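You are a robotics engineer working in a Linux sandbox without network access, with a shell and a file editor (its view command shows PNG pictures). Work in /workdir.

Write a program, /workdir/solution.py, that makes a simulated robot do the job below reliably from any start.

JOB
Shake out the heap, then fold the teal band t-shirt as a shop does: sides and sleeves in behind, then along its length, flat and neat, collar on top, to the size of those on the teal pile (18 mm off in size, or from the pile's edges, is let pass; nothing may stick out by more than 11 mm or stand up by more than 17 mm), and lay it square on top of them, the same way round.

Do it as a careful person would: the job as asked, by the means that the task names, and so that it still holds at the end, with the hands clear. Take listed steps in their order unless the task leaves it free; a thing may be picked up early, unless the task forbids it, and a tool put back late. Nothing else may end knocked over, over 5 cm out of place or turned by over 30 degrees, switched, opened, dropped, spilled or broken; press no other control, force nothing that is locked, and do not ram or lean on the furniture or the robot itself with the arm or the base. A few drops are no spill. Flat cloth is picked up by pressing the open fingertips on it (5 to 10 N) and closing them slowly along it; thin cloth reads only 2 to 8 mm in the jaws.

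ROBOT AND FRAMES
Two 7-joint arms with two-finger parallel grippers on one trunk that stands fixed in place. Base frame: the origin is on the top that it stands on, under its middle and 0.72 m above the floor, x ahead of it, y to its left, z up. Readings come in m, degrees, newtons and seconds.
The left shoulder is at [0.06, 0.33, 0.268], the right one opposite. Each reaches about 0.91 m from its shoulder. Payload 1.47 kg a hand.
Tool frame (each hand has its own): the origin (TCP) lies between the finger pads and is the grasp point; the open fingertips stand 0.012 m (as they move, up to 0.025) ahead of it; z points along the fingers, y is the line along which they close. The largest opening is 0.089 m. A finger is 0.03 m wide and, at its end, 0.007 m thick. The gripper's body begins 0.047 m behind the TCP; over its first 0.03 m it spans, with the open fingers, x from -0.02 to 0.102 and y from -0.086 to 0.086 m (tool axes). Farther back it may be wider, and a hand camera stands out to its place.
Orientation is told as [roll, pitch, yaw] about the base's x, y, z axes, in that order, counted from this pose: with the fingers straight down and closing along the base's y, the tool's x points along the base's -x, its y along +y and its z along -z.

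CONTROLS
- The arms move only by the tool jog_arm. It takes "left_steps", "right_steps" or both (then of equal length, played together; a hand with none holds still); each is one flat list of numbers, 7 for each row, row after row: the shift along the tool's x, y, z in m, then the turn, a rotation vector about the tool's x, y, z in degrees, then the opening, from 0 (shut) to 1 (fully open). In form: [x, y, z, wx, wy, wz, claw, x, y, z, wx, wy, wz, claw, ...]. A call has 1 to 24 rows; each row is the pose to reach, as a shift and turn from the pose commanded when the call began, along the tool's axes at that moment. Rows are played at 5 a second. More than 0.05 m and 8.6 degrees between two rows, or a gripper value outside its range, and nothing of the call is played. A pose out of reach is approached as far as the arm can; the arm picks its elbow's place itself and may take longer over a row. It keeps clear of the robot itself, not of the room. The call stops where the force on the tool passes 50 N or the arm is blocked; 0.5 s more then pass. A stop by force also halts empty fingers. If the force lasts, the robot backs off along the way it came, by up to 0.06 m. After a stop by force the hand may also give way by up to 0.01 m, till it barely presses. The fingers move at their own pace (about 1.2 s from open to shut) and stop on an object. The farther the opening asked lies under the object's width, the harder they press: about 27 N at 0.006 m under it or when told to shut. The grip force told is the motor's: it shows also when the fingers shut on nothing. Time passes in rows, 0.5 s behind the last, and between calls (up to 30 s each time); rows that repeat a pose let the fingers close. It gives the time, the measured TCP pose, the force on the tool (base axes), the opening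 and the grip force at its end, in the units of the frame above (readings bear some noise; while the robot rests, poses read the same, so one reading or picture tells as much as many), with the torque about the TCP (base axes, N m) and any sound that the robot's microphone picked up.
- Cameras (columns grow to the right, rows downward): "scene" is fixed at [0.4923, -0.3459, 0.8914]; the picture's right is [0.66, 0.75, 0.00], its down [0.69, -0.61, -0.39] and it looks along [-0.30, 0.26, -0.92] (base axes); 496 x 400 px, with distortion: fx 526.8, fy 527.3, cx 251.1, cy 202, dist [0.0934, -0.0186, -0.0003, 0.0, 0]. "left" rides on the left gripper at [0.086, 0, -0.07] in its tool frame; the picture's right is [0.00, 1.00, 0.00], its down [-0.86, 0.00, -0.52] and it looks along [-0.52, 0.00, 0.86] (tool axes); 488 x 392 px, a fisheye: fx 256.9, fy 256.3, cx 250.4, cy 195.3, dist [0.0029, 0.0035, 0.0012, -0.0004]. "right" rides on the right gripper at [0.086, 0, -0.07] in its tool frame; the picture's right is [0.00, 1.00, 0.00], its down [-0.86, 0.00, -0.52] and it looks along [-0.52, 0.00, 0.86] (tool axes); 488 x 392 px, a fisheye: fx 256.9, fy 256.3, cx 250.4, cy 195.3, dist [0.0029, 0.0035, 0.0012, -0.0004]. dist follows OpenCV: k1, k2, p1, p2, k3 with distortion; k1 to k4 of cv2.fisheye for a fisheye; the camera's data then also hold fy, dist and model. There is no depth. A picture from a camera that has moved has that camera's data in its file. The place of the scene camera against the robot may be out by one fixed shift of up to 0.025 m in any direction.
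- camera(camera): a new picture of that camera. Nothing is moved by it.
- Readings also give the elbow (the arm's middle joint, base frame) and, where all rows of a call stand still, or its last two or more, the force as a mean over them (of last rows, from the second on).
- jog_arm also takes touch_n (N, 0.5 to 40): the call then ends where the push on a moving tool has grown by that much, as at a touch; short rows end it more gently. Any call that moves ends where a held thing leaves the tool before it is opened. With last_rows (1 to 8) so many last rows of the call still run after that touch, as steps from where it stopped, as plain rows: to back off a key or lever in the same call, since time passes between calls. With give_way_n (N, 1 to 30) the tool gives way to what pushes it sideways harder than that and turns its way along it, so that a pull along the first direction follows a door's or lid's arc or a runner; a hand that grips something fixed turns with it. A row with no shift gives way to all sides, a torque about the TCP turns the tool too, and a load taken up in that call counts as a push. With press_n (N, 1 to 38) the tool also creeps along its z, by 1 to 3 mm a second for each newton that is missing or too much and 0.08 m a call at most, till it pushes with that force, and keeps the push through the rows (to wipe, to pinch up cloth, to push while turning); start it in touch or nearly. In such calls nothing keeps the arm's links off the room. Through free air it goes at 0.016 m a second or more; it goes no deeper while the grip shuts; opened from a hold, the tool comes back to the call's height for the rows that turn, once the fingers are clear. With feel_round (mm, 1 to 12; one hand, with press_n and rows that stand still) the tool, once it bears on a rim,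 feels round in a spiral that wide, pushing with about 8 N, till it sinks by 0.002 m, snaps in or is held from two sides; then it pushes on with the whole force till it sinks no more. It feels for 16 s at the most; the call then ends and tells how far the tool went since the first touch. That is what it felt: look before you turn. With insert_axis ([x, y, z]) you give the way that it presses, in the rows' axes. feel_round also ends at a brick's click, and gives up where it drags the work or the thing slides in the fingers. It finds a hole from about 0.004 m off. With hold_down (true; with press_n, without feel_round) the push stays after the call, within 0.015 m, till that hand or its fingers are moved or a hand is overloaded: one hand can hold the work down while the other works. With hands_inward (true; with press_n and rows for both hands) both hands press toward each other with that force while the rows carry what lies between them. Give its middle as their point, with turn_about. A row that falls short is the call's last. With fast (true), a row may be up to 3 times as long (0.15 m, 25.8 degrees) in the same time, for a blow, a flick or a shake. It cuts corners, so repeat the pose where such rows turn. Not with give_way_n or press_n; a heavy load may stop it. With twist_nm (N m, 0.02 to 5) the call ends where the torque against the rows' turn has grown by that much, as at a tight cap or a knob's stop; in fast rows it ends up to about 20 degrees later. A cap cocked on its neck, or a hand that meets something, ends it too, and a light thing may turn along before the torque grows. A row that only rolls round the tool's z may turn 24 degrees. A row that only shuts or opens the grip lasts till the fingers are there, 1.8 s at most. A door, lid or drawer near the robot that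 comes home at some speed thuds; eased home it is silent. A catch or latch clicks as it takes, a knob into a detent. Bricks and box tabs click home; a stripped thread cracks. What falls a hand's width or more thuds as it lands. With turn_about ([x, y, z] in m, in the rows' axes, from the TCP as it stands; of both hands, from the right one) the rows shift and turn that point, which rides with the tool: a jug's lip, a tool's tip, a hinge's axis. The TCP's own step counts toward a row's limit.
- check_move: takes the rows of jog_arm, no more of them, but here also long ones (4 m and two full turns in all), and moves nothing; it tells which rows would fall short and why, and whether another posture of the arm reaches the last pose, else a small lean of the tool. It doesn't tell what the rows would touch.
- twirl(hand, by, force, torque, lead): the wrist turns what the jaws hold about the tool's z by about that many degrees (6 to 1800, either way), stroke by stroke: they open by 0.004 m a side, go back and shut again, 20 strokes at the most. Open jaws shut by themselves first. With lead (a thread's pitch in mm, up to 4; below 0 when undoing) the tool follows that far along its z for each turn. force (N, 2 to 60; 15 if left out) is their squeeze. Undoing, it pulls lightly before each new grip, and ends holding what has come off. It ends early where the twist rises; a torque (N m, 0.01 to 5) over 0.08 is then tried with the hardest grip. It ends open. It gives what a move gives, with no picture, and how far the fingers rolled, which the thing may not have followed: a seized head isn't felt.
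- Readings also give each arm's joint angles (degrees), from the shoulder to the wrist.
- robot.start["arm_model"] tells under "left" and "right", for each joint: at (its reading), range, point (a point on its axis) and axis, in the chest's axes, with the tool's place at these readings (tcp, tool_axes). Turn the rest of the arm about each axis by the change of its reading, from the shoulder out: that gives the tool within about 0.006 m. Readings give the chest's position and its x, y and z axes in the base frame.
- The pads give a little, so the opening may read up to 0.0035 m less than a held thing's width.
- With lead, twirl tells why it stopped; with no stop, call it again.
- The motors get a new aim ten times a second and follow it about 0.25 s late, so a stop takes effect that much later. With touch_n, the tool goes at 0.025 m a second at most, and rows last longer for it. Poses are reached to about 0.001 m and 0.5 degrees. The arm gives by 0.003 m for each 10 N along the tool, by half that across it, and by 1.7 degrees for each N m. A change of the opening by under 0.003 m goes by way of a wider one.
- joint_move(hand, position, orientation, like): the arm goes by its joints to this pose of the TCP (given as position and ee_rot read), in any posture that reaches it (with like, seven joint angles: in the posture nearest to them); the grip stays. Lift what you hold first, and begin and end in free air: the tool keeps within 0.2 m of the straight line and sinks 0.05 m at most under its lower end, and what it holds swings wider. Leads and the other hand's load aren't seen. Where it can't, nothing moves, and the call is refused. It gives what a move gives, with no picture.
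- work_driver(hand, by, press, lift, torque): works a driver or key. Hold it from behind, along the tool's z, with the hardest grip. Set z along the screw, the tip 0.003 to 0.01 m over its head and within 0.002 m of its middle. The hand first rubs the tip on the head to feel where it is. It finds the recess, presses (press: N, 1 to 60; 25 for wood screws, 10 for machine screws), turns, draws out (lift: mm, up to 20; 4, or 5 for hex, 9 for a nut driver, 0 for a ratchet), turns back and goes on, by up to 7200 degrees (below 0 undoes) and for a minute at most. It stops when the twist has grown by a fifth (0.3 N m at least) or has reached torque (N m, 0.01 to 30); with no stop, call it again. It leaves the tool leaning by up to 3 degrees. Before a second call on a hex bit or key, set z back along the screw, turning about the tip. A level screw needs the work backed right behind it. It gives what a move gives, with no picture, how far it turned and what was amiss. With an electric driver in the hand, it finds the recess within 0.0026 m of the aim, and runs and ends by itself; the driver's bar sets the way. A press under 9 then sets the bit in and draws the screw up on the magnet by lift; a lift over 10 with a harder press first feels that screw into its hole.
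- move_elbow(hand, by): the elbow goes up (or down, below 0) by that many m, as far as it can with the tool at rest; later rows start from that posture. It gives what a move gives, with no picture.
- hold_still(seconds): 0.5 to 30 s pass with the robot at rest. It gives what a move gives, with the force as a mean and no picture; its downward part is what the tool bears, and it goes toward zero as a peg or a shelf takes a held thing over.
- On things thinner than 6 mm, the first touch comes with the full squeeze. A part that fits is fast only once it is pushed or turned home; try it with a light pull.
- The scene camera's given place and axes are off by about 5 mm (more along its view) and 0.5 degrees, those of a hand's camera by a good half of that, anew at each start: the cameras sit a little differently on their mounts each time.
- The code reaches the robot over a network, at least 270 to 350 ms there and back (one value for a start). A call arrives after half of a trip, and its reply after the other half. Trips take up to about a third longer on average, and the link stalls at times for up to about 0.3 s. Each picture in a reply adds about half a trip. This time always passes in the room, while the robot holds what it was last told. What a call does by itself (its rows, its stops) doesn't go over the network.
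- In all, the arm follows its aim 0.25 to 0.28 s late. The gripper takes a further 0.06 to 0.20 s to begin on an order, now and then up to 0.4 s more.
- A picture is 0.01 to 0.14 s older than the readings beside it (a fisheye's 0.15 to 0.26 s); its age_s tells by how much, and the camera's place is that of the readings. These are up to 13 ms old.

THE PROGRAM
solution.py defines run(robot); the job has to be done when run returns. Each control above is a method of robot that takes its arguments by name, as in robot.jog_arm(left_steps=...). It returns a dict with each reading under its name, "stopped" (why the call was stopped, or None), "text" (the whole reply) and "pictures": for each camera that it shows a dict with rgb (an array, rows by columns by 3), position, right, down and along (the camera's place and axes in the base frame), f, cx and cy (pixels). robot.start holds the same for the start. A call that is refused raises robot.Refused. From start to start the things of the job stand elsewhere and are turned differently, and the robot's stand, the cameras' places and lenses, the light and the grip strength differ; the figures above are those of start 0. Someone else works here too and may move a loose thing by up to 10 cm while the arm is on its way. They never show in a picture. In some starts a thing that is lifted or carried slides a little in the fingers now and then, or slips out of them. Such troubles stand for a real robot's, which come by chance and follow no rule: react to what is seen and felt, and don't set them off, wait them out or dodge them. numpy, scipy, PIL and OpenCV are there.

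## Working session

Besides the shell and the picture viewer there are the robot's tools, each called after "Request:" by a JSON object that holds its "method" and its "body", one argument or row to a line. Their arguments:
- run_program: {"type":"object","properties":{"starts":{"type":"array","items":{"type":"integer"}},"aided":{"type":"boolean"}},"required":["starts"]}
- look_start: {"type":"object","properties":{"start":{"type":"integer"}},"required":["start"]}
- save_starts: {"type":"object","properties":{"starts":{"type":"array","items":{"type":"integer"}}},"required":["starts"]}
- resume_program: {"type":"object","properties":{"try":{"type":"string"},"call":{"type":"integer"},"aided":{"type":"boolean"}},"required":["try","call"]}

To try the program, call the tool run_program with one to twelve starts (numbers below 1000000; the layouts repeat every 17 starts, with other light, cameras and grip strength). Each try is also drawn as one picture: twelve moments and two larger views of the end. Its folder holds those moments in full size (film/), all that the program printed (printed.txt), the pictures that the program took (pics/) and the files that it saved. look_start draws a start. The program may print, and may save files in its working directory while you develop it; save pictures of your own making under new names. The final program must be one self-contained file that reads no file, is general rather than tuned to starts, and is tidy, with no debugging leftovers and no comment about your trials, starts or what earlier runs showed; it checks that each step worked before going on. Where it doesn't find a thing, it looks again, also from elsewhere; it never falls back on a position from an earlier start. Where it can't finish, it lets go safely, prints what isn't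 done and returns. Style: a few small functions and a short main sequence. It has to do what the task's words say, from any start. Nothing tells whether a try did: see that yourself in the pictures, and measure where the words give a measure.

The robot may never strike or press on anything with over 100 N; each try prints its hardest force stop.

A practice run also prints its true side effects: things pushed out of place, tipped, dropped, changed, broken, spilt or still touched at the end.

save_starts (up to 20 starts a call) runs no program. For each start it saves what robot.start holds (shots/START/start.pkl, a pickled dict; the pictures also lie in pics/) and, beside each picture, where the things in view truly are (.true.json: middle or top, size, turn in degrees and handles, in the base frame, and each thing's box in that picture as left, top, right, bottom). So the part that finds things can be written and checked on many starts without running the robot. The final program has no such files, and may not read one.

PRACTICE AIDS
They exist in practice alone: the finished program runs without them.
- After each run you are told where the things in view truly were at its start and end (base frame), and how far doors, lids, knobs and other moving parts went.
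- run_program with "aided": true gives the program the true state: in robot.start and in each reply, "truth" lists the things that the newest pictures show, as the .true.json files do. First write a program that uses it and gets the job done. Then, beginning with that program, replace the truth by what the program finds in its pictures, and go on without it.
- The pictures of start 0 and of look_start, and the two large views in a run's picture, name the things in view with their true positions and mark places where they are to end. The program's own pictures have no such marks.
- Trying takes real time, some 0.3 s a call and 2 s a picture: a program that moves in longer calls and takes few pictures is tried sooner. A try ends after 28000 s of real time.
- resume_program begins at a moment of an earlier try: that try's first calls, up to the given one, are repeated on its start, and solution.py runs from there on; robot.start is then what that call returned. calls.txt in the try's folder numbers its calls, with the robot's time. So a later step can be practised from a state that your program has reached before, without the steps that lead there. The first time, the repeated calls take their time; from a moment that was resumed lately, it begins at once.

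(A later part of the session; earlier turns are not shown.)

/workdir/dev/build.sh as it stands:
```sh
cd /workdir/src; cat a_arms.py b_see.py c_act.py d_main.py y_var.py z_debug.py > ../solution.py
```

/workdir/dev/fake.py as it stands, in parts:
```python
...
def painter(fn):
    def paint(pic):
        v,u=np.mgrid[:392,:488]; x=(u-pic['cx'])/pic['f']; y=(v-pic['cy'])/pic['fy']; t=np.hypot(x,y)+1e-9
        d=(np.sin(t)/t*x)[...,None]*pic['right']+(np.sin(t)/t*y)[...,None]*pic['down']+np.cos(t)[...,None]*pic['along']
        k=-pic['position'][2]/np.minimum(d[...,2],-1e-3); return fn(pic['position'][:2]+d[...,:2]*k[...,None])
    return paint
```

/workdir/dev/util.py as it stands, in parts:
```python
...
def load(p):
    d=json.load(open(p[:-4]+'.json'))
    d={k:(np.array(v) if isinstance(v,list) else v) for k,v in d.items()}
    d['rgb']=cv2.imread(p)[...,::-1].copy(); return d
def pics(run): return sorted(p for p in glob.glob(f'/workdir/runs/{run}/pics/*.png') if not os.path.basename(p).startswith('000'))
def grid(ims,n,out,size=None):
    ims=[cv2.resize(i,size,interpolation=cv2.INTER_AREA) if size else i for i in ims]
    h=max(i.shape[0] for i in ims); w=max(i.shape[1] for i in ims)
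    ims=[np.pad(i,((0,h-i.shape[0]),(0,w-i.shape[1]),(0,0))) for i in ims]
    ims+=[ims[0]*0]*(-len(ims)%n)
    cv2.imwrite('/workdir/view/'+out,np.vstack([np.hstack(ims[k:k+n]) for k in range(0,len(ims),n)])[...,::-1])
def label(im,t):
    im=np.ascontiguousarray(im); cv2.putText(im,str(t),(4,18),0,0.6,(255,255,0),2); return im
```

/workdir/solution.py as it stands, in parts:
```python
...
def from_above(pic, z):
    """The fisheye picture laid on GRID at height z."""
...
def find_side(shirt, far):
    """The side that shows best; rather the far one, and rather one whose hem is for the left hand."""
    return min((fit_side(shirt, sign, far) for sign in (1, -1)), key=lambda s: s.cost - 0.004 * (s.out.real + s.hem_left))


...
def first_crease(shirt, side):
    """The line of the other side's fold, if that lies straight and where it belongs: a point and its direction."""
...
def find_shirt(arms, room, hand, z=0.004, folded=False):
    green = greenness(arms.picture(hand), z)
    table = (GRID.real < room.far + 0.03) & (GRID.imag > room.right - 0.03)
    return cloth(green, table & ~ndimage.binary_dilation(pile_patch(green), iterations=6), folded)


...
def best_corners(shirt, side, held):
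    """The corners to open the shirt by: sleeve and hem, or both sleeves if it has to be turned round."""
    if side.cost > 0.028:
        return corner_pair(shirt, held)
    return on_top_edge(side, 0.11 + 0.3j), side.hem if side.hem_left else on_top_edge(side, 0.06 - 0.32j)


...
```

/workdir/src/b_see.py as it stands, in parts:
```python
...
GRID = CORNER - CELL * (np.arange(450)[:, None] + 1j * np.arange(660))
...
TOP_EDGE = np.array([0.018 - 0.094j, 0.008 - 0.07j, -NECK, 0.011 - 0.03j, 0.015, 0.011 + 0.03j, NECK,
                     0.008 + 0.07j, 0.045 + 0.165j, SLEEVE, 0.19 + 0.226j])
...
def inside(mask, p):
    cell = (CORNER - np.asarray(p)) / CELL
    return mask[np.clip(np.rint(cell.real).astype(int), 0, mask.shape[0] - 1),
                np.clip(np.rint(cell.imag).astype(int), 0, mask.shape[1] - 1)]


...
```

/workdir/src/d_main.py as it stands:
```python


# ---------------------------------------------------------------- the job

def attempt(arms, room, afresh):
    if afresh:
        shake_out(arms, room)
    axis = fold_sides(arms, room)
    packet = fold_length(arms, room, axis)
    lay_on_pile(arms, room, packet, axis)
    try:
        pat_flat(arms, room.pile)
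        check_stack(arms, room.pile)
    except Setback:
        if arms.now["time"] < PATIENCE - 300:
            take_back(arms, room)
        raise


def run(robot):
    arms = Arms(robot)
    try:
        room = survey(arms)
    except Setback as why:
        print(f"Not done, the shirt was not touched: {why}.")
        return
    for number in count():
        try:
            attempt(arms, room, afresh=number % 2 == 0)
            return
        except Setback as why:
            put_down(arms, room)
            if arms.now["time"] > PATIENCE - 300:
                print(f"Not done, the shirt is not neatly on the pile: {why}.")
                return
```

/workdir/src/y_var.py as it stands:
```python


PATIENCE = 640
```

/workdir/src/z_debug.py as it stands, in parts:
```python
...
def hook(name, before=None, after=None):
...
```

```bash
cd /workdir && cat dev/dry.py dev/fake.py dev/src_v022/y_var.py; cat dev/data.py dev/ev.py dev/states.py dev/m2.py dev/util.py
```

```text
import sys,os; sys.path[:0]=['/workdir/dev','/workdir']
os.environ['START']=sys.argv[1]; os.environ['STAGE']='0'
import numpy as np, cv2, fake, solution as S
start=int(sys.argv[1]); collar=-1; quiet=len(sys.argv)<3
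far,right,pc,yaw=S._LAY[start%17]; pa=np.exp(1j*np.radians(yaw-90))
half=np.r_[S.TOP_EDGE[4:],0.19+0.174j,S.HEM,0.48]
fold=np.array([0.015,0.011+0.03j,S.NECK,0.008+0.07j,0.023+0.1075j,0.48+0.1075j,0.48])
def shape(a,b,x,y,ink=True):
    ax=-1j*collar; P=np.r_[a,b.conj()[::-1]]; P=P if (1j*ax).real>0 else P.conj()
    return x+1j*y+(P-0.24)*ax, ink and x+1j*y+(0.15-0.24)*ax
state={'k':-1}
def shapes(m):
    circ=np.exp(1j*np.linspace(0,6.28,20))
    x=np.clip(far-.38,.23,.26)+.1
    return [(far-.13-.2j+0.1*circ,None),(far-.13-.2j+0.1*circ,None),(0.38+1j*m+0.06*circ.real+0.15j*circ.imag,None),(0.38+1j*(m-.05)+0.06*circ.real+0.18j*circ.imag,None),
      (np.array([.22+.25j,.27-.25j,.48+.05j])+1j*m,None), shape(half,half,0.37,m), shape(half,fold,x,m,None), shape(fold,fold,x,m,None),
      (x+1j*(m+.12)+np.array([.107+.122j,.107-.122j,-.107-.122j,-.107+.122j]),x+1j*(m+.09))]
def paint(xy):
    z=xy[...,0]+1j*xy[...,1]; im=np.zeros(z.shape+(3,),'u1'); im[:]=(110,75,45)
    im[(z.real<far)&(z.imag>right)]=(165,145,120)
    l=(z-pc)/pa/ (1+0.041/0.42); im[(abs(l.real)<.122)&(abs(l.imag)<.1075)]=(42,88,75); im[abs(l-.04)<.03]=(220,180,100)
    if state['k']>=0:
        P,ink=shapes(state['m'])[min(state['k'],8)]; m=np.zeros(S.GRID.shape,'u1'); c=(S.CORNER-P)/S.CELL
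        cv2.fillPoly(m,[np.c_[c.imag,c.real].round().astype('i4')],1); im[S.inside(m,z)>0]=(58,94,80)
        if ink: im[abs(z-ink)<.03]=(220,180,100)
    return im
fs=S.find_shirt
def find(arms,room,*a,**k):
    state['k']+=1; state['m']=room.middle; return fs(arms,room,*a,**k)
S.find_shirt=find
class F(fake.Fake):
    def jog_arm(s,**k):
        if 'touch_n' in k:
            for h in s.p: k[h+'_steps']=k[h+'_steps'][:14]
        return super().jog_arm(**k)
    def out(s,**k):
        r=super().out(**k); r['text']=''; r['stopped']=None; r['truth']=[]
        for h in s.p:
            if abs(s.q[h][6])>165: print('  !! J7',h,s.n,s.q[h].round())
        return r
say=S.say
if quiet: S.say=lambda *a: None if str(a[0]).startswith(('  [','SEEN','ROOM')) else print(str(a[0]),*[x for x in a[1:] if isinstance(x,Exception)],'call',rb.n,'t',round(rb.r['time']))
rb=F(start%17,fake.painter(paint)); S.run(rb); print('time',rb.r['time'])
"""A kinematic stand-in for the robot, to catch programming errors before a real try."""
import sys,pickle,numpy as np
sys.path.insert(0,'/workdir/dev')
from scipy.spatial.transform import Rotation as Rot
import kin
D=Rot.from_matrix(np.diag([-1.,1,-1]))
class Refused(Exception): pass
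class Fake:
    Refused=Refused
    def __init__(s,start,pic_fn=None,ik=True):
        s.start=pickle.load(open(f'/workdir/shots/{start}/start.pkl','rb')); s.r=dict(s.start); s.pic_fn=pic_fn; s.ik=ik; s.n=0
        s.p={h:np.array(s.r[h+'_position']) for h in('left','right')}; s.R={h:Rot.from_euler('xyz',s.r[h+'_ee_rot'],degrees=True)*D for h in s.p}
        s.q={h:np.array(s.r[h+'_joint angles']) for h in s.p}; s.c={h:1 for h in s.p}
    def out(s,**k):
        for h in s.p:
            s.r[h+'_position']=s.p[h].round(4).tolist(); s.r[h+'_ee_rot']=(s.R[h]*D.inv()).as_euler('xyz',degrees=True).tolist()
            s.r[h+'_joint angles']=s.q[h].tolist(); s.r[h+'_grip_width']=max(0.0035,s.c[h]*0.089); s.r[h+'_grasp_force']=27 if s.c[h]==0 else 0
        return dict(s.r,**{'pictures':{},**k})
    def jog_arm(s,left_steps=None,right_steps=None,fast=False,**o):
        s.n+=1; rows={h:np.reshape(v,(-1,7)) for h,v in (('left',left_steps),('right',right_steps)) if v is not None}
        assert len({len(v) for v in rows.values()})==1
        n=len(next(iter(rows.values()))); assert 1<=n<=24
        p0=dict(s.p);R0=dict(s.R);k=3 if fast else 1
        for i in range(n):
            for h,v in rows.items():
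                p=p0[h]+R0[h].apply(v[i,:3]);R=R0[h]*Rot.from_rotvec(v[i,3:6],degrees=True)
                assert np.linalg.norm(p-s.p[h])<=0.05*k and np.degrees((R*s.R[h].inv()).magnitude())<=8.6*k and 0<=v[i,6]<=1,(h,i)
                s.p[h],s.R[h],s.c[h]=p,R,v[i,6]
                if s.ik and (i%2==0 or i==n-1):
                    s.q[h],e,er=kin.ik(h,p,R,s.q[h])
                    if e>0.004 or er>2: print('  !! IK call',s.n,'row',i,h,p.round(3),round(e,3),round(er,1),s.q[h].round())
            if s.ik and (i%2==0 or i==n-1):
                d=gap(s.q)
                if d<0.02: print('  !! arms close call',s.n,'row',i,round(d,3),s.p['left'].round(2),s.p['right'].round(2))
        s.r['time']+=0.85+0.2*n
        return s.out()
    def joint_move(s,hand,position,orientation,like=None):
        s.p[hand]=np.array(position);s.R[hand]=Rot.from_euler('xyz',orientation,degrees=True)*D
        s.q[hand],e,er=kin.ik(hand,s.p[hand],s.R[hand],np.array(like,float))
        if e>0.004: print('  !! IK swing',hand,e)
        return s.out()
    def hold_still(s,seconds): return s.out()
    def camera(s,camera):
        pic=dict(s.start['pictures'][camera])
        if camera!='scene':
            R=s.R[camera]; pic.update(position=s.p[camera]+R.apply([.086,0,-.07]),right=R.apply([0,1,0]),down=R.apply([-.8557,0,-.5175]),along=R.apply([-.5175,0,.8557]))
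            if s.pic_fn: pic['rgb']=s.pic_fn(pic)
        return s.out(pictures={camera:pic},truth=[{'name':'band','own_corners':[[.31,-.25,0],[.53,-.25,0],[.53,.01,0],[.31,.01,0]],'neck':0,'lies_open':0.9,'top_z':0}])
def balls(h,q):
    p,R,pts,_=kin.fk(h,q)
    seg=lambda a,b,r,n:[(*(a+(b-a)*t),r) for t in np.linspace(0,1,n)]
    return np.array(seg(pts[0]*[1,1,0],pts[0],.06,4)+seg(pts[0],pts[3],.06,5)+seg(pts[3],pts[5],.055,6)+seg(pts[5],pts[6],.05,2)+seg(pts[6],p-R[:,2]*.06,.05,3)+[(*p,.025),(*(p+R@[.086,0,-.07]),.025)])
def gap(q):
    a,b=balls('left',q['left']),balls('right',q['right'])
    return (np.linalg.norm(a[:,None,:3]-b[None,:,:3],axis=2)-a[:,None,3]-b[None,:,3]).min()
def painter(fn):
    def paint(pic):
        v,u=np.mgrid[:392,:488]; x=(u-pic['cx'])/pic['f']; y=(v-pic['cy'])/pic['fy']; t=np.hypot(x,y)+1e-9
        d=(np.sin(t)/t*x)[...,None]*pic['right']+(np.sin(t)/t*y)[...,None]*pic['down']+np.cos(t)[...,None]*pic['along']
        k=-pic['position'][2]/np.minimum(d[...,2],-1e-3); return fn(pic['position'][:2]+d[...,:2]*k[...,None])
    return paint


import os, re
_S = int(re.findall(r"start(\d+)", os.getcwd())[-1]) if "start" in os.getcwd() else int(os.environ.get("START", 0))
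STAGE, BEHIND, STOP, LIMIT, CHECKS = int(os.environ.get("STAGE", 0)), False, 0, 250, False
NOTE2 = ()
IRON = {"left": 0.012, "right": 0.012}
STRIP_WIDTH, SIDE_ROLL = 0.21, {"left": 0.024, "right": 0.029}
S_SLEEVE, S_DEPTH, S_LEAN = 0.127 + 0.262j, {"left": 0.008, "right": 0.005}, 25
L_INSET, L_DEPTH, L_SHORT, L_LEAN, L_RISE = 0.02, 0.006, 0.028, {"left": 25, "right": 5}, 0.28
PACKET_IN = 0.06
C_STACK, C_BITE, C_GAP, C_SHARE, C_Z = 0.006, 0.036, 0.054, 0.4, -0.0015
_LAY = {0:(.54,-.43,.367+.267j,93),1:(.645,-.37,.412+.301j,95),2:(.595,-.43,.372+.262j,76),4:(.6,-.53,.358+.209j,105),5:(.64,-.38,.417+.356j,111),7:(.69,-.43,.455+.29j,80),8:(.64,-.37,.441+.349j,82),9:(.74,-.37,.54+.341j,106),10:(.74,-.42,.544+.263j,107),12:(.605,-.43,.345+.251j,99),13:(.74,-.37,.541+.345j,107),14:(.74,-.37,.557+.3j,97),15:(.74,-.38,.536+.32j,111),16:(.545,-.48,.319+.206j,75)}


def dev_room():
    far, right, c, yaw = _LAY[_S % 17]
    pile = SimpleNamespace(centre=c, axis=np.exp(1j * np.radians(yaw - 90)))
    left = (pile.centre + pile.axis * (np.array([-1, 1]) * LENGTH - 1j * WIDTH) / 2).imag.min()
    return SimpleNamespace(far=far, right=right, pile=pile, middle=max(left - 0.275, right + 0.27))
import sys,re,pickle; sys.path[:0]=['/workdir/dev','/workdir']
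from util import *
from types import SimpleNamespace as NS
def states(*runs):
    out=[]
    for d in sorted(d for r in runs for d in glob.glob(f'/workdir/runs/{r}_start*')):
        if not os.path.exists(d+'/log.txt'): continue
        L=open(d+'/log.txt').read().split('\n'); ps=pics(os.path.basename(d)); k=-1; truth=None; room=None
        for i,l in enumerate(L):
            if l.startswith('ROOM'):
                room=NS(far=float(re.search(r'far=(?:np.float64\()?([-\d.]+)',l)[1]),right=float(re.search(r'right=(?:np.float64\()?([-\d.]+)',l)[1]),middle=float(re.search(r'middle=(?:np.float64\()?([-\d.]+)',l)[1]))
            if ' camera ' in l: k+=1; truth=None
            if l.startswith('     truth'): truth=eval(l[10:])
            if l.startswith('SEEN'): out.append(NS(p=ps[k],tag=d.split('start')[1]+':'+os.path.basename(ps[k])[:3],room=room,truth=truth,act=L[i+1][:8]))
    return out
from data import *
import solution as S
C=lambda p:complex(*p[:2])
for st in states(*sys.argv[1:]):
    pic=load(st.p); sh=S.find_shirt(NS(picture=lambda h:pic),st.room,'right')
    if sh is None or sh.area<0.058: continue
    s=S.find_side(sh,-1); t=st.truth; n=C(t['neck']); hems=[C(p) for p in t['own_corners'][:2]]; sl=[C(p) for p in t['own_corners'][2:]]
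    print(st.tag,'a%3.0f c%4.1f t%4.1f l%4.1f g%3.0f'%(sh.area*1e3,s.cost*1e3,s.top*1e3,s.low*1e3,s.gap*1e3),'neck err %3.0f hem err %3.0f'%(1e3*abs(s.neck+.015*s.top_axis-n),1e3*min(abs(s.hem-h) for h in hems)),st.act, 'hems %.3f slv %.3f'%(abs(hems[0]-hems[1]),abs(sl[0]-sl[1])))
import sys,re; sys.path[:0]=['/workdir/dev','/workdir']
from m2 import *
run=sys.argv[1]; ims=[]; rows=[]
for s in sys.argv[2:]:
    row=[]
    for p in [p for p in pics(f'{run}_start{s}') if 'right' in p][1:]:
        pic=load(p)
        if pic['position'][2]>0.55: row.append(analyse(p,tag=f'{s}:{os.path.basename(p)[:3]}'))
    rows.append(row[int(os.environ.get('SKIP',2)):][:7])
n=max(map(len,rows))
grid([i for r in rows for i in r+[rows[0][0]*0]*(n-len(r))],n,'a.png',(int(min(380,2000/n)),int(min(380,2000/n)*360/430)))
import sys; sys.path[:0]=['/workdir/dev','/workdir']
from util import *
import solution as S
from types import SimpleNamespace as NS
def px(z): c=(S.CORNER-z)/S.CELL; return (int(round(c.imag)),int(round(c.real)))
def analyse(p,held=-1,last=(),room=NS(far=0.8,right=-0.55),tag=''):
    pic=load(p); im=(255*(S.from_above(pic,0.004)/255.)**0.7).astype('u1')
    shirt=S.find_shirt(NS(picture=lambda h:pic),room,'right')
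    if shirt:
        side=S.find_side(shirt,held); f=(lambda p:p) if side.sign>0 else np.conj
        cv2.polylines(im,[np.array([px(side.neck+side.top_axis*p) for p in f(S.TOP_EDGE)])],0,(255,0,0),1)
        cv2.polylines(im,[np.array([px(side.hem+side.low_axis*p) for p in f(S.HEM_CORNER-S.HEM)])],0,(255,0,0),1)
        cr=S.first_crease(shirt,side)
    im=im[60:420,155:585].copy()
    if shirt:
        cv2.putText(im,'c%.1f t%.1f l%.1f g%.0f a%.0f %s %s'%(side.cost*1e3,side.top*1e3,side.low*1e3,side.gap*1e3,shirt.area*1e3,'UP' if shirt.face_up else '','CR' if cr else ''),(5,350),0,0.7,(255,255,255),2)
        if hasattr(side,'report'): cv2.putText(im,'%.0f %.0f %.0f %.0f'%tuple(1e3*np.r_[side.report]),(5,325),0,0.7,(255,255,255),2)
    return label(im,tag)
import json,glob,os,sys,cv2,numpy as np
def load(p):
    d=json.load(open(p[:-4]+'.json'))
    d={k:(np.array(v) if isinstance(v,list) else v) for k,v in d.items()}
    d['rgb']=cv2.imread(p)[...,::-1].copy(); return d
def pics(run): return sorted(p for p in glob.glob(f'/workdir/runs/{run}/pics/*.png') if not os.path.basename(p).startswith('000'))
def grid(ims,n,out,size=None):
    ims=[cv2.resize(i,size,interpolation=cv2.INTER_AREA) if size else i for i in ims]
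    h=max(i.shape[0] for i in ims); w=max(i.shape[1] for i in ims)
    ims=[np.pad(i,((0,h-i.shape[0]),(0,w-i.shape[1]),(0,0))) for i in ims]
    ims+=[ims[0]*0]*(-len(ims)%n)
    cv2.imwrite('/workdir/view/'+out,np.vstack([np.hstack(ims[k:k+n]) for k in range(0,len(ims),n)])[...,::-1])
def label(im,t):
    im=np.ascontiguousarray(im); cv2.putText(im,str(t),(4,18),0,0.6,(255,255,0),2); return im
```

```bash
cd /workdir && cat > dev/dry.py <<'EOF'
import sys,os; sys.path[:0]=['/workdir/dev','/workdir']
os.environ['START']=sys.argv[1]
import numpy as np, cv2, fake, solution as S
LAY = {0:(.54,-.43,.367+.267j,93),1:(.645,-.37,.412+.301j,95),2:(.595,-.43,.372+.262j,76),4:(.6,-.53,.358+.209j,105),5:(.64,-.38,.417+.356j,111),6:(.635,-.37,.423+.336j,74),7:(.69,-.43,.455+.29j,80),8:(.64,-.37,.441+.349j,82),9:(.74,-.37,.54+.341j,106),10:(.74,-.42,.544+.263j,107),11:(.59,-.43,.317+.296j,74),12:(.605,-.43,.345+.251j,99),13:(.74,-.37,.541+.345j,107),14:(.74,-.37,.557+.3j,97),15:(.74,-.38,.536+.32j,111),16:(.545,-.48,.319+.206j,75)}
start=int(sys.argv[1]); collar=-1; quiet=len(sys.argv)<3
far,right,pc,yaw=LAY[start%17]; pa=np.exp(1j*np.radians(yaw-90))
half=np.r_[S.TOP_EDGE[4:],0.19+0.174j,S.HEM,0.48]
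fold=np.array([0.015,0.011+0.03j,S.NECK,0.008+0.07j,0.023+0.1045j,0.48+0.1045j,0.48])
def shape(a,b,x,y,ink=True,collar=-1):
    ax=-1j*collar; P=np.r_[a,b.conj()[::-1]]; P=P if (1j*ax).real>0 else P.conj()
    return x+1j*y+(P-0.24)*ax, ink and x+1j*y+(0.15-0.24)*ax
state={'k':-1,'stack':False}
def shapes(m):
    circ=np.exp(1j*np.linspace(0,6.28,20))
    x=np.clip(far-.38,.23,.26)+.1
    return [(far-.13-.2j+0.1*circ,None),(0.38+1j*m+0.06*circ.real+0.15j*circ.imag,None),(0.38+1j*(m-.05)+0.06*circ.real+0.18j*circ.imag,None),
      (np.array([.22+.25j,.27-.25j,.51+.05j])+1j*m,None), shape(half,half,0.37,m,collar=1), shape(half,half,0.37,m), shape(half,fold,x,m,None), shape(fold,fold,x,m,None),
      (x+1j*(m+.12)+np.array([.107+.122j,.107-.122j,-.107-.122j,-.107+.122j]),x+1j*(m+.09))]
def paint(xy):
    z=xy[...,0]+1j*xy[...,1]; im=np.zeros(z.shape+(3,),'u1'); im[:]=(110,75,45)
    im[(z.real<far)&(z.imag>right)]=(165,145,120)
    cam=complex(*state['cam'][:2]); h=0.055 if state['stack'] else 0.035
    l=(cam+(z-cam)*(1-h/state['cam'][2])-pc)/pa; im[(abs(l.real)<.122)&(abs(l.imag)<.1075)]=(58,94,80) if state['stack'] else (42,88,75); im[abs(l-.04)<.03]=(220,180,100)
    if state['k']>=0 and not state['stack']:
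        P,ink=shapes(state['m'])[min(state['k'],8)]; m=np.zeros(S.GRID.shape,'u1'); c=(S.CORNER-P)/S.CELL
        cv2.fillPoly(m,[np.c_[c.imag,c.real].round().astype('i4')],1); im[S.inside(m,z)>0]=(58,94,80)
        if ink: im[abs(z-ink)<.03]=(220,180,100)
    return im
fs=S.find_shirt
def find(arms,room,*a,**k):
    state['k']+=1; state['m']=room.middle; return fs(arms,room,*a,**k)
S.find_shirt=find
S.hook('pat_flat',lambda *a:state.update(stack=True))
class F(fake.Fake):
    def jog_arm(s,**k):
        if 'touch_n' in k:
            for h in s.p:
                if h+'_steps' in k: k[h+'_steps']=k[h+'_steps'][:14]
            r=super().jog_arm(**k); r['stopped']='the force on the tool changed by as much as was asked'; return r
        return super().jog_arm(**k)
    def camera(s,camera):
        state['cam']=s.p[camera]+s.R[camera].apply([.086,0,-.07]); return super().camera(camera)
    def out(s,**k):
        r=super().out(**k); r['text']=''; r['stopped']=None; r['truth']=[]
        for h in s.p:
            if abs(s.q[h][6])>165: print('  !! J7',h,s.n,s.q[h].round())
        return r
if quiet: S.say=lambda *a: None if str(a[0]).startswith(('  [','SEEN','ROOM','  ')) else print(*[x for x in a if isinstance(x,str)],'call',rb.n,'t',round(rb.r['time']))
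S.PATIENCE=301
rb=F(start%17,fake.painter(paint)); S.run(rb); print('time',rb.r['time'])
EOF
sh dev/build.sh; for s in 0 4 9; do echo == $s; python3 dev/dry.py $s 2>&1 | tail -40; done
```

```text
== 0
SHAKE call 2 t 3
CORNERS call 27 t 68
CORNERS call 37 t 94
SIDE call 48 t 123
FOLD call 58 t 148
STRIP beyond 0.0042 fill 1.000 call 63 t 162
  !! arms close call 64 row 20 0.013 [ 0.43 -0.33  0.09] [ 0.24 -0.34  0.09]
  !! arms close call 64 row 22 -0.018 [ 0.41 -0.34  0.04] [ 0.25 -0.34  0.04]
  !! arms close call 65 row 0 -0.018 [ 0.41 -0.34  0.04] [ 0.25 -0.34  0.04]
  !! arms close call 65 row 2 -0.018 [ 0.41 -0.34  0.04] [ 0.25 -0.34  0.04]
  !! arms close call 66 row 0 -0.017 [ 0.41 -0.33  0.04] [ 0.25 -0.33  0.04]
  !! arms close call 66 row 2 -0.011 [ 0.41 -0.3   0.06] [ 0.25 -0.3   0.06]
  !! arms close call 66 row 4 -0.003 [ 0.42 -0.25  0.08] [ 0.25 -0.25  0.08]
  !! arms close call 66 row 6 0.007 [ 0.42 -0.18  0.09] [ 0.25 -0.18  0.09]
  !! arms close call 66 row 8 0.008 [ 0.42 -0.1   0.09] [ 0.25 -0.1   0.09]
  !! arms close call 66 row 10 0.009 [ 0.42 -0.02  0.08] [ 0.25 -0.03  0.09]
  !! arms close call 66 row 12 0.01 [0.42 0.03 0.07] [0.25 0.03 0.07]
  !! arms close call 66 row 14 0.011 [0.42 0.06 0.05] [0.25 0.06 0.05]
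  !! arms close call 66 row 15 0.012 [0.42 0.07 0.04] [0.25 0.06 0.04]
  !! arms close call 67 row 0 0.012 [0.42 0.07 0.04] [0.25 0.06 0.04]
  !! arms close call 67 row 2 0.012 [0.42 0.08 0.07] [0.25 0.07 0.07]
PACKET beyond 0.0000 fill 1.018 call 68 t 178
PAT call 76 t 203
STACK beyond 0.0004 fill 1.009 call 80 t 218
DONE call 80 t 218
time 217.8
== 4
SHAKE call 2 t 3
CORNERS call 27 t 68
CORNERS call 37 t 95
SIDE call 48 t 124
FOLD call 58 t 148
STRIP beyond 0.0037 fill 0.998 call 63 t 163
  !! arms close call 64 row 22 -0.006 [ 0.41 -0.41  0.06] [ 0.25 -0.42  0.05]
  !! arms close call 64 row 23 -0.006 [ 0.41 -0.41  0.05] [ 0.25 -0.42  0.04]
  !! arms close call 65 row 0 -0.006 [ 0.41 -0.41  0.05] [ 0.25 -0.42  0.04]
  !! arms close call 65 row 2 -0.006 [ 0.41 -0.41  0.05] [ 0.25 -0.42  0.04]
  !! arms close call 66 row 0 -0.006 [ 0.41 -0.4   0.04] [ 0.25 -0.42  0.04]
  !! arms close call 66 row 2 -0.011 [ 0.41 -0.38  0.06] [ 0.25 -0.39  0.06]
  !! arms close call 66 row 4 -0.01 [ 0.41 -0.33  0.08] [ 0.25 -0.33  0.08]
  !! arms close call 66 row 6 -0.001 [ 0.41 -0.26  0.09] [ 0.25 -0.26  0.09]
  !! arms close call 66 row 8 0.009 [ 0.41 -0.18  0.09] [ 0.25 -0.18  0.09]
  !! arms close call 66 row 10 0.01 [ 0.41 -0.1   0.08] [ 0.25 -0.11  0.09]
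  !! arms close call 66 row 12 0.011 [ 0.41 -0.05  0.07] [ 0.25 -0.05  0.07]
  !! arms close call 66 row 14 0.012 [ 0.41 -0.02  0.05] [ 0.25 -0.02  0.05]
  !! arms close call 66 row 15 0.013 [ 0.41 -0.01  0.04] [ 0.25 -0.02  0.04]
  !! arms close call 67 row 0 0.013 [ 0.41 -0.01  0.04] [ 0.25 -0.02  0.04]
  !! arms close call 67 row 2 0.013 [ 0.41 -0.    0.07] [ 0.25 -0.01  0.07]
PACKET beyond 0.0000 fill 1.017 call 68 t 180
PAT call 76 t 205
STACK beyond 0.0003 fill 1.013 call 80 t 220
DONE call 80 t 220
time 220.20000000000002
== 9
SHAKE call 2 t 3
CORNERS call 27 t 69
CORNERS call 37 t 95
SIDE call 48 t 123
FOLD call 58 t 147
STRIP beyond 0.0028 fill 1.000 call 63 t 162
  !! arms close call 64 row 20 -0.007 [ 0.44 -0.29  0.05] [ 0.28 -0.29  0.05]
  !! arms close call 64 row 21 -0.007 [ 0.44 -0.29  0.04] [ 0.28 -0.29  0.04]
  !! arms close call 65 row 0 -0.007 [ 0.44 -0.29  0.04] [ 0.28 -0.29  0.04]
  !! arms close call 65 row 2 -0.007 [ 0.44 -0.29  0.04] [ 0.28 -0.29  0.04]
  !! arms close call 66 row 0 -0.005 [ 0.44 -0.28  0.04] [ 0.28 -0.29  0.04]
  !! arms close call 66 row 2 0.003 [ 0.45 -0.26  0.06] [ 0.28 -0.26  0.06]
  !! arms close call 66 row 4 0.008 [ 0.45 -0.21  0.08] [ 0.28 -0.21  0.08]
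  !! arms close call 66 row 6 0.009 [ 0.45 -0.14  0.09] [ 0.28 -0.14  0.09]
  !! arms close call 66 row 8 0.01 [ 0.45 -0.06  0.09] [ 0.28 -0.07  0.09]
  !! arms close call 66 row 10 0.011 [0.45 0.01 0.09] [0.28 0.   0.09]
  !! arms close call 66 row 12 0.012 [0.45 0.07 0.08] [0.28 0.06 0.08]
  !! arms close call 66 row 14 0.013 [0.45 0.11 0.06] [0.28 0.1  0.06]
  !! arms close call 66 row 16 0.014 [0.45 0.12 0.04] [0.28 0.11 0.04]
  !! arms close call 67 row 0 0.014 [0.45 0.12 0.04] [0.28 0.11 0.04]
  !! arms close call 67 row 2 0.014 [0.45 0.13 0.07] [0.28 0.12 0.07]
PACKET beyond 0.0000 fill 1.018 call 68 t 178
PAT call 77 t 206
STACK beyond 0.0002 fill 1.013 call 81 t 221
DONE call 81 t 221
time 220.85
```

```bash
cd /workdir && cat > dev/data.py <<'EOF'
import sys,re,pickle; sys.path[:0]=['/workdir/dev','/workdir']
from util import *
from types import SimpleNamespace as NS
def states(*runs):
    out=[]
    for d in sorted(d for r in runs for d in glob.glob(f'/workdir/runs/{r}' if '_' in r else f'/workdir/runs/{r}_start*')):
        if not os.path.exists(d+'/log.txt'): continue
        L=open(d+'/log.txt').read().split('\n'); ps=pics(os.path.basename(d)); k=-1; truth=None; room=NS(far=.8,right=-.55,middle=-.1)
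        for i,l in enumerate(L):
            if l.startswith('ROOM'):
                room=NS(far=float(re.search(r'far=(?:np.float64\()?([-\d.]+)',l)[1]),right=float(re.search(r'right=(?:np.float64\()?([-\d.]+)',l)[1]),middle=float(re.search(r'middle=(?:np.float64\()?([-\d.]+)',l)[1]))
            if ' camera ' in l: k+=1; truth=None
            if l.startswith('     truth'): truth=eval(l[10:])
            if l.startswith('SEEN') and k<len(ps):
                act=next((x for x in L[i+1:] if not x.startswith(' ')),'')
                out.append(NS(p=ps[k],tag=d.split('start')[1]+':'+os.path.basename(ps[k])[:3],room=room,truth=truth,act=act[:8].split(' ')[0],run=os.path.basename(d)))
    return out
EOF
cat > dev/ev.py <<'EOF'
from data import *
import solution as S
C=lambda p:complex(*p[:2])
for st in states(*sys.argv[1:]):
    pic=load(st.p); sh=S.find_shirt(NS(picture=lambda h:pic),st.room,'right')
    if sh is None or sh.area<0.06 or not st.truth: continue
    s=S.find_side(sh,st.room.far); t=st.truth; n=C(t['neck']); hems=[C(p) for p in t['own_corners'][:2]]; sl=[C(p) for p in t['own_corners'][2:]]
    print(st.tag,'a%3.0f c%4.1f'%(sh.area*1e3,s.cost*1e3),'sq' if s.square else '--','flat' if s.flat else '----','HL' if s.hem_left else '--','neck err %3.0f hem err %3.0f'%(1e3*abs(s.neck+.015*s.top_axis-n),1e3*min(abs(s.hem-h) for h in hems)),st.act, 'hems %.3f slv %.3f'%(abs(hems[0]-hems[1]),abs(sl[0]-sl[1])))
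EOF
cat > dev/m2.py <<'EOF'
import sys; sys.path[:0]=['/workdir/dev','/workdir']
from util import *
import solution as S
from types import SimpleNamespace as NS
S.say=lambda *a:None
def px(z): c=(S.CORNER-z)/S.CELL; return (int(round(c.imag)),int(round(c.real)))
def analyse(p,room=NS(far=0.8,right=-0.55),tag='',truth=None):
    pic=load(p); im=(255*(S.from_above(pic,0.004)/255.)**0.7).astype('u1')
    shirt=S.find_shirt(NS(picture=lambda h:pic),room,'right')
    if shirt:
        side=S.find_side(shirt,room.far); f=(lambda p:p) if side.sign>0 else np.conj
        if side.cost<0.03:
            cv2.polylines(im,[np.array([px(side.neck+side.top_axis*p) for p in f(S.TOP_EDGE)])],0,(255,0,0),1)
            cv2.polylines(im,[np.array([px(side.hem+side.low_axis*p) for p in f(S.HEM_CORNER-S.HEM)])],0,(255,0,0),1)
        cr=S.first_crease(shirt,side)
        for c in S.best_corners(shirt,side,[0.25+.2j,0.9-.3j]) or (): cv2.circle(im,px(c),5,(255,0,255),2)
    if truth:
        cv2.circle(im,px(complex(*truth['neck'][:2])),4,(255,255,255),-1)
        for k,c in enumerate(truth['own_corners']): cv2.circle(im,px(complex(*c[:2])),4,(0,0,255) if k<2 else (255,255,0),-1)
    im=im[60:420,155:585].copy()
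    if shirt:
        cv2.putText(im,'c%.1f a%.0f %s %s %s'%(side.cost*1e3,shirt.area*1e3,'UP' if shirt.face_up else '','CR' if cr else '','flat' if side.flat else ''),(5,350),0,0.8,(255,255,255),2)
    return label(im,tag)
EOF
cat > dev/states.py <<'EOF'
import sys,re; sys.path[:0]=['/workdir/dev','/workdir']
from m2 import *
import data
run=sys.argv[1]; rows=[]; N=int(os.environ.get('N',6)); skip=int(os.environ.get('SKIP',0))
for s in sys.argv[2:]:
    row=[analyse(st.p,st.room,st.tag+' '+st.act,st.truth) for st in data.states(f'{run}_start{s}')[skip:][:int(os.environ.get('MAX',99))]]
    rows+=[row[k:k+N] for k in range(0,len(row),N)]
n=max(map(len,rows)); w=int(min(400,2000/n))
grid([i for r in rows for i in r+[rows[0][0]*0]*(n-len(r))],n,'a.png',(w,int(w*360/430)))
EOF
cd dev && python3 ev.py 022 021 2>&1 | grep -v SEEN | sort -t c -k2 -n | head -100
```

```text
39:107 a150 c 4.3 sq flat HL neck err  11 hem err  17 SIDE hems 0.308 slv 0.242
43:067 a147 c 6.7 sq flat HL neck err  12 hem err   9 SIDE hems 0.299 slv 0.237
43:082 a137 c 6.7 sq flat HL neck err  12 hem err   9 SIDE hems 0.211 slv 0.201
34:083 a141 c 6.8 sq flat HL neck err  10 hem err   9 FOLD hems 0.220 slv 0.215
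43:097 a135 c 6.8 sq flat HL neck err  12 hem err  14 FOLD hems 0.205 slv 0.206
47:110 a139 c 6.8 sq flat HL neck err   6 hem err   6 FOLD hems 0.220 slv 0.220
47:097 a137 c 8.3 sq flat HL neck err   6 hem err   6 SIDE hems 0.200 slv 0.230
35:068 a173 c10.4 sq flat -- neck err   5 hem err   4 TURN hems 0.303 slv 0.457
39:067 a157 c10.7 sq ---- -- neck err   7 hem err   9 TURN hems 0.289 slv 0.446
49:069 a170 c11.6 sq flat -- neck err   4 hem err  10 TURN hems 0.309 slv 0.439
48:068 a155 c12.4 sq ---- HL neck err   4 hem err  15 SIDE hems 0.246 slv 0.459
36:069 a166 c13.2 sq ---- HL neck err  11 hem err   5 SIDE hems 0.338 slv 0.441
43:051 a112 c13.6 -- ---- HL neck err  10 hem err  33 SIDE hems 0.294 slv 0.516
48:099 a130 c14.0 sq ---- HL neck err  11 hem err  67 SIDE hems 0.208 slv 0.201
45:086 a101 c14.9 -- ---- HL neck err   2 hem err  18 SIDE hems 0.308 slv 0.513
34:068 a143 c16.3 sq ---- HL neck err  15 hem err   2 SIDE hems 0.309 slv 0.224
34:052 a115 c16.7 -- ---- HL neck err   7 hem err  21 SIDE hems 0.288 slv 0.507
45:113 a 96 c17.3 -- ---- HL neck err   2 hem err  20 SIDE hems 0.287 slv 0.478
36:099 a161 c17.8 sq ---- HL neck err 131 hem err  18 SIDE hems 0.283 slv 0.427
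39:094 a 97 c18.9 -- ---- HL neck err  14 hem err  23 SIDE hems 0.299 slv 0.374
40:092 a 94 c19.1 -- ---- -- neck err  11 hem err  69 TURN hems 0.100 slv 0.263
48:084 a140 c20.0 sq ---- HL neck err   9 hem err  67 SIDE hems 0.223 slv 0.204
48:113 a127 c20.5 sq ---- HL neck err  22 hem err  74 SIDE hems 0.193 slv 0.204
47:083 a118 c21.8 sq ---- HL neck err   8 hem err  16 SIDE hems 0.161 slv 0.210
47:068 a147 c28.5 sq ---- HL neck err  24 hem err  23 SIDE hems 0.305 slv 0.408
35:108 a147 c30.7 -- ---- HL neck err 423 hem err 334 SIDE hems 0.326 slv 0.304
38:063 a103 c31.5 -- ---- -- neck err  14 hem err  45 TURN hems 0.221 slv 0.379
35:095 a 92 c34.1 sq ---- -- neck err 113 hem err  11 CORNERS hems 0.311 slv 0.290
45:099 a 81 c34.3 -- ---- HL neck err   6 hem err 358 CORNERS hems 0.308 slv 0.204
49:052 a132 c35.0 -- ---- HL neck err 250 hem err 379 CORNERS hems 0.343 slv 0.526
35:051 a136 c35.4 sq ---- HL neck err 115 hem err   3 CORNERS hems 0.356 slv 0.534
47:052 a 79 c36.7 -- ---- -- neck err 437 hem err 385 CORNERS hems 0.304 slv 0.274
48:051 a 86 c38.8 -- ---- -- neck err 444 hem err 366 CORNERS hems 0.261 slv 0.265
36:113 a114 c41.4 sq ---- HL neck err 243 hem err  31 CORNERS hems 0.189 slv 0.131
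39:051 a 73 c42.7 -- ---- HL neck err 202 hem err 298 CORNERS hems 0.352 slv 0.519
36:084 a110 c42.8 sq ---- HL neck err 285 hem err 375 CORNERS hems 0.207 slv 0.149
36:052 a 93 c43.7 sq ---- HL neck err 118 hem err 157 CORNERS hems 0.285 slv 0.512
50:083 a 64 c48.0 -- ---- -- neck err 113 hem err 101 CORNERS hems 0.095 slv 0.455
50:068 a 62 c49.8 -- ---- -- neck err 110 hem err 103 CORNERS hems 0.100 slv 0.450
50:110 a 62 c51.5 -- ---- -- neck err 107 hem err 101 CORNERS hems 0.109 slv 0.448
50:097 a 61 c55.9 sq ---- -- neck err  49 hem err  26 CORNERS hems 0.104 slv 0.463
```

```bash
cd /workdir/dev && ls ../runs | grep ^022 | tr '\n' ' '; N=6 python3 states.py 022 34 35 36 39 43 45
```

```text
022_start34 022_start35 022_start36 022_start38 022_start39 022_start40 022_start43 022_start45 022_start47 022_start48 022_start49 022_start50 
```

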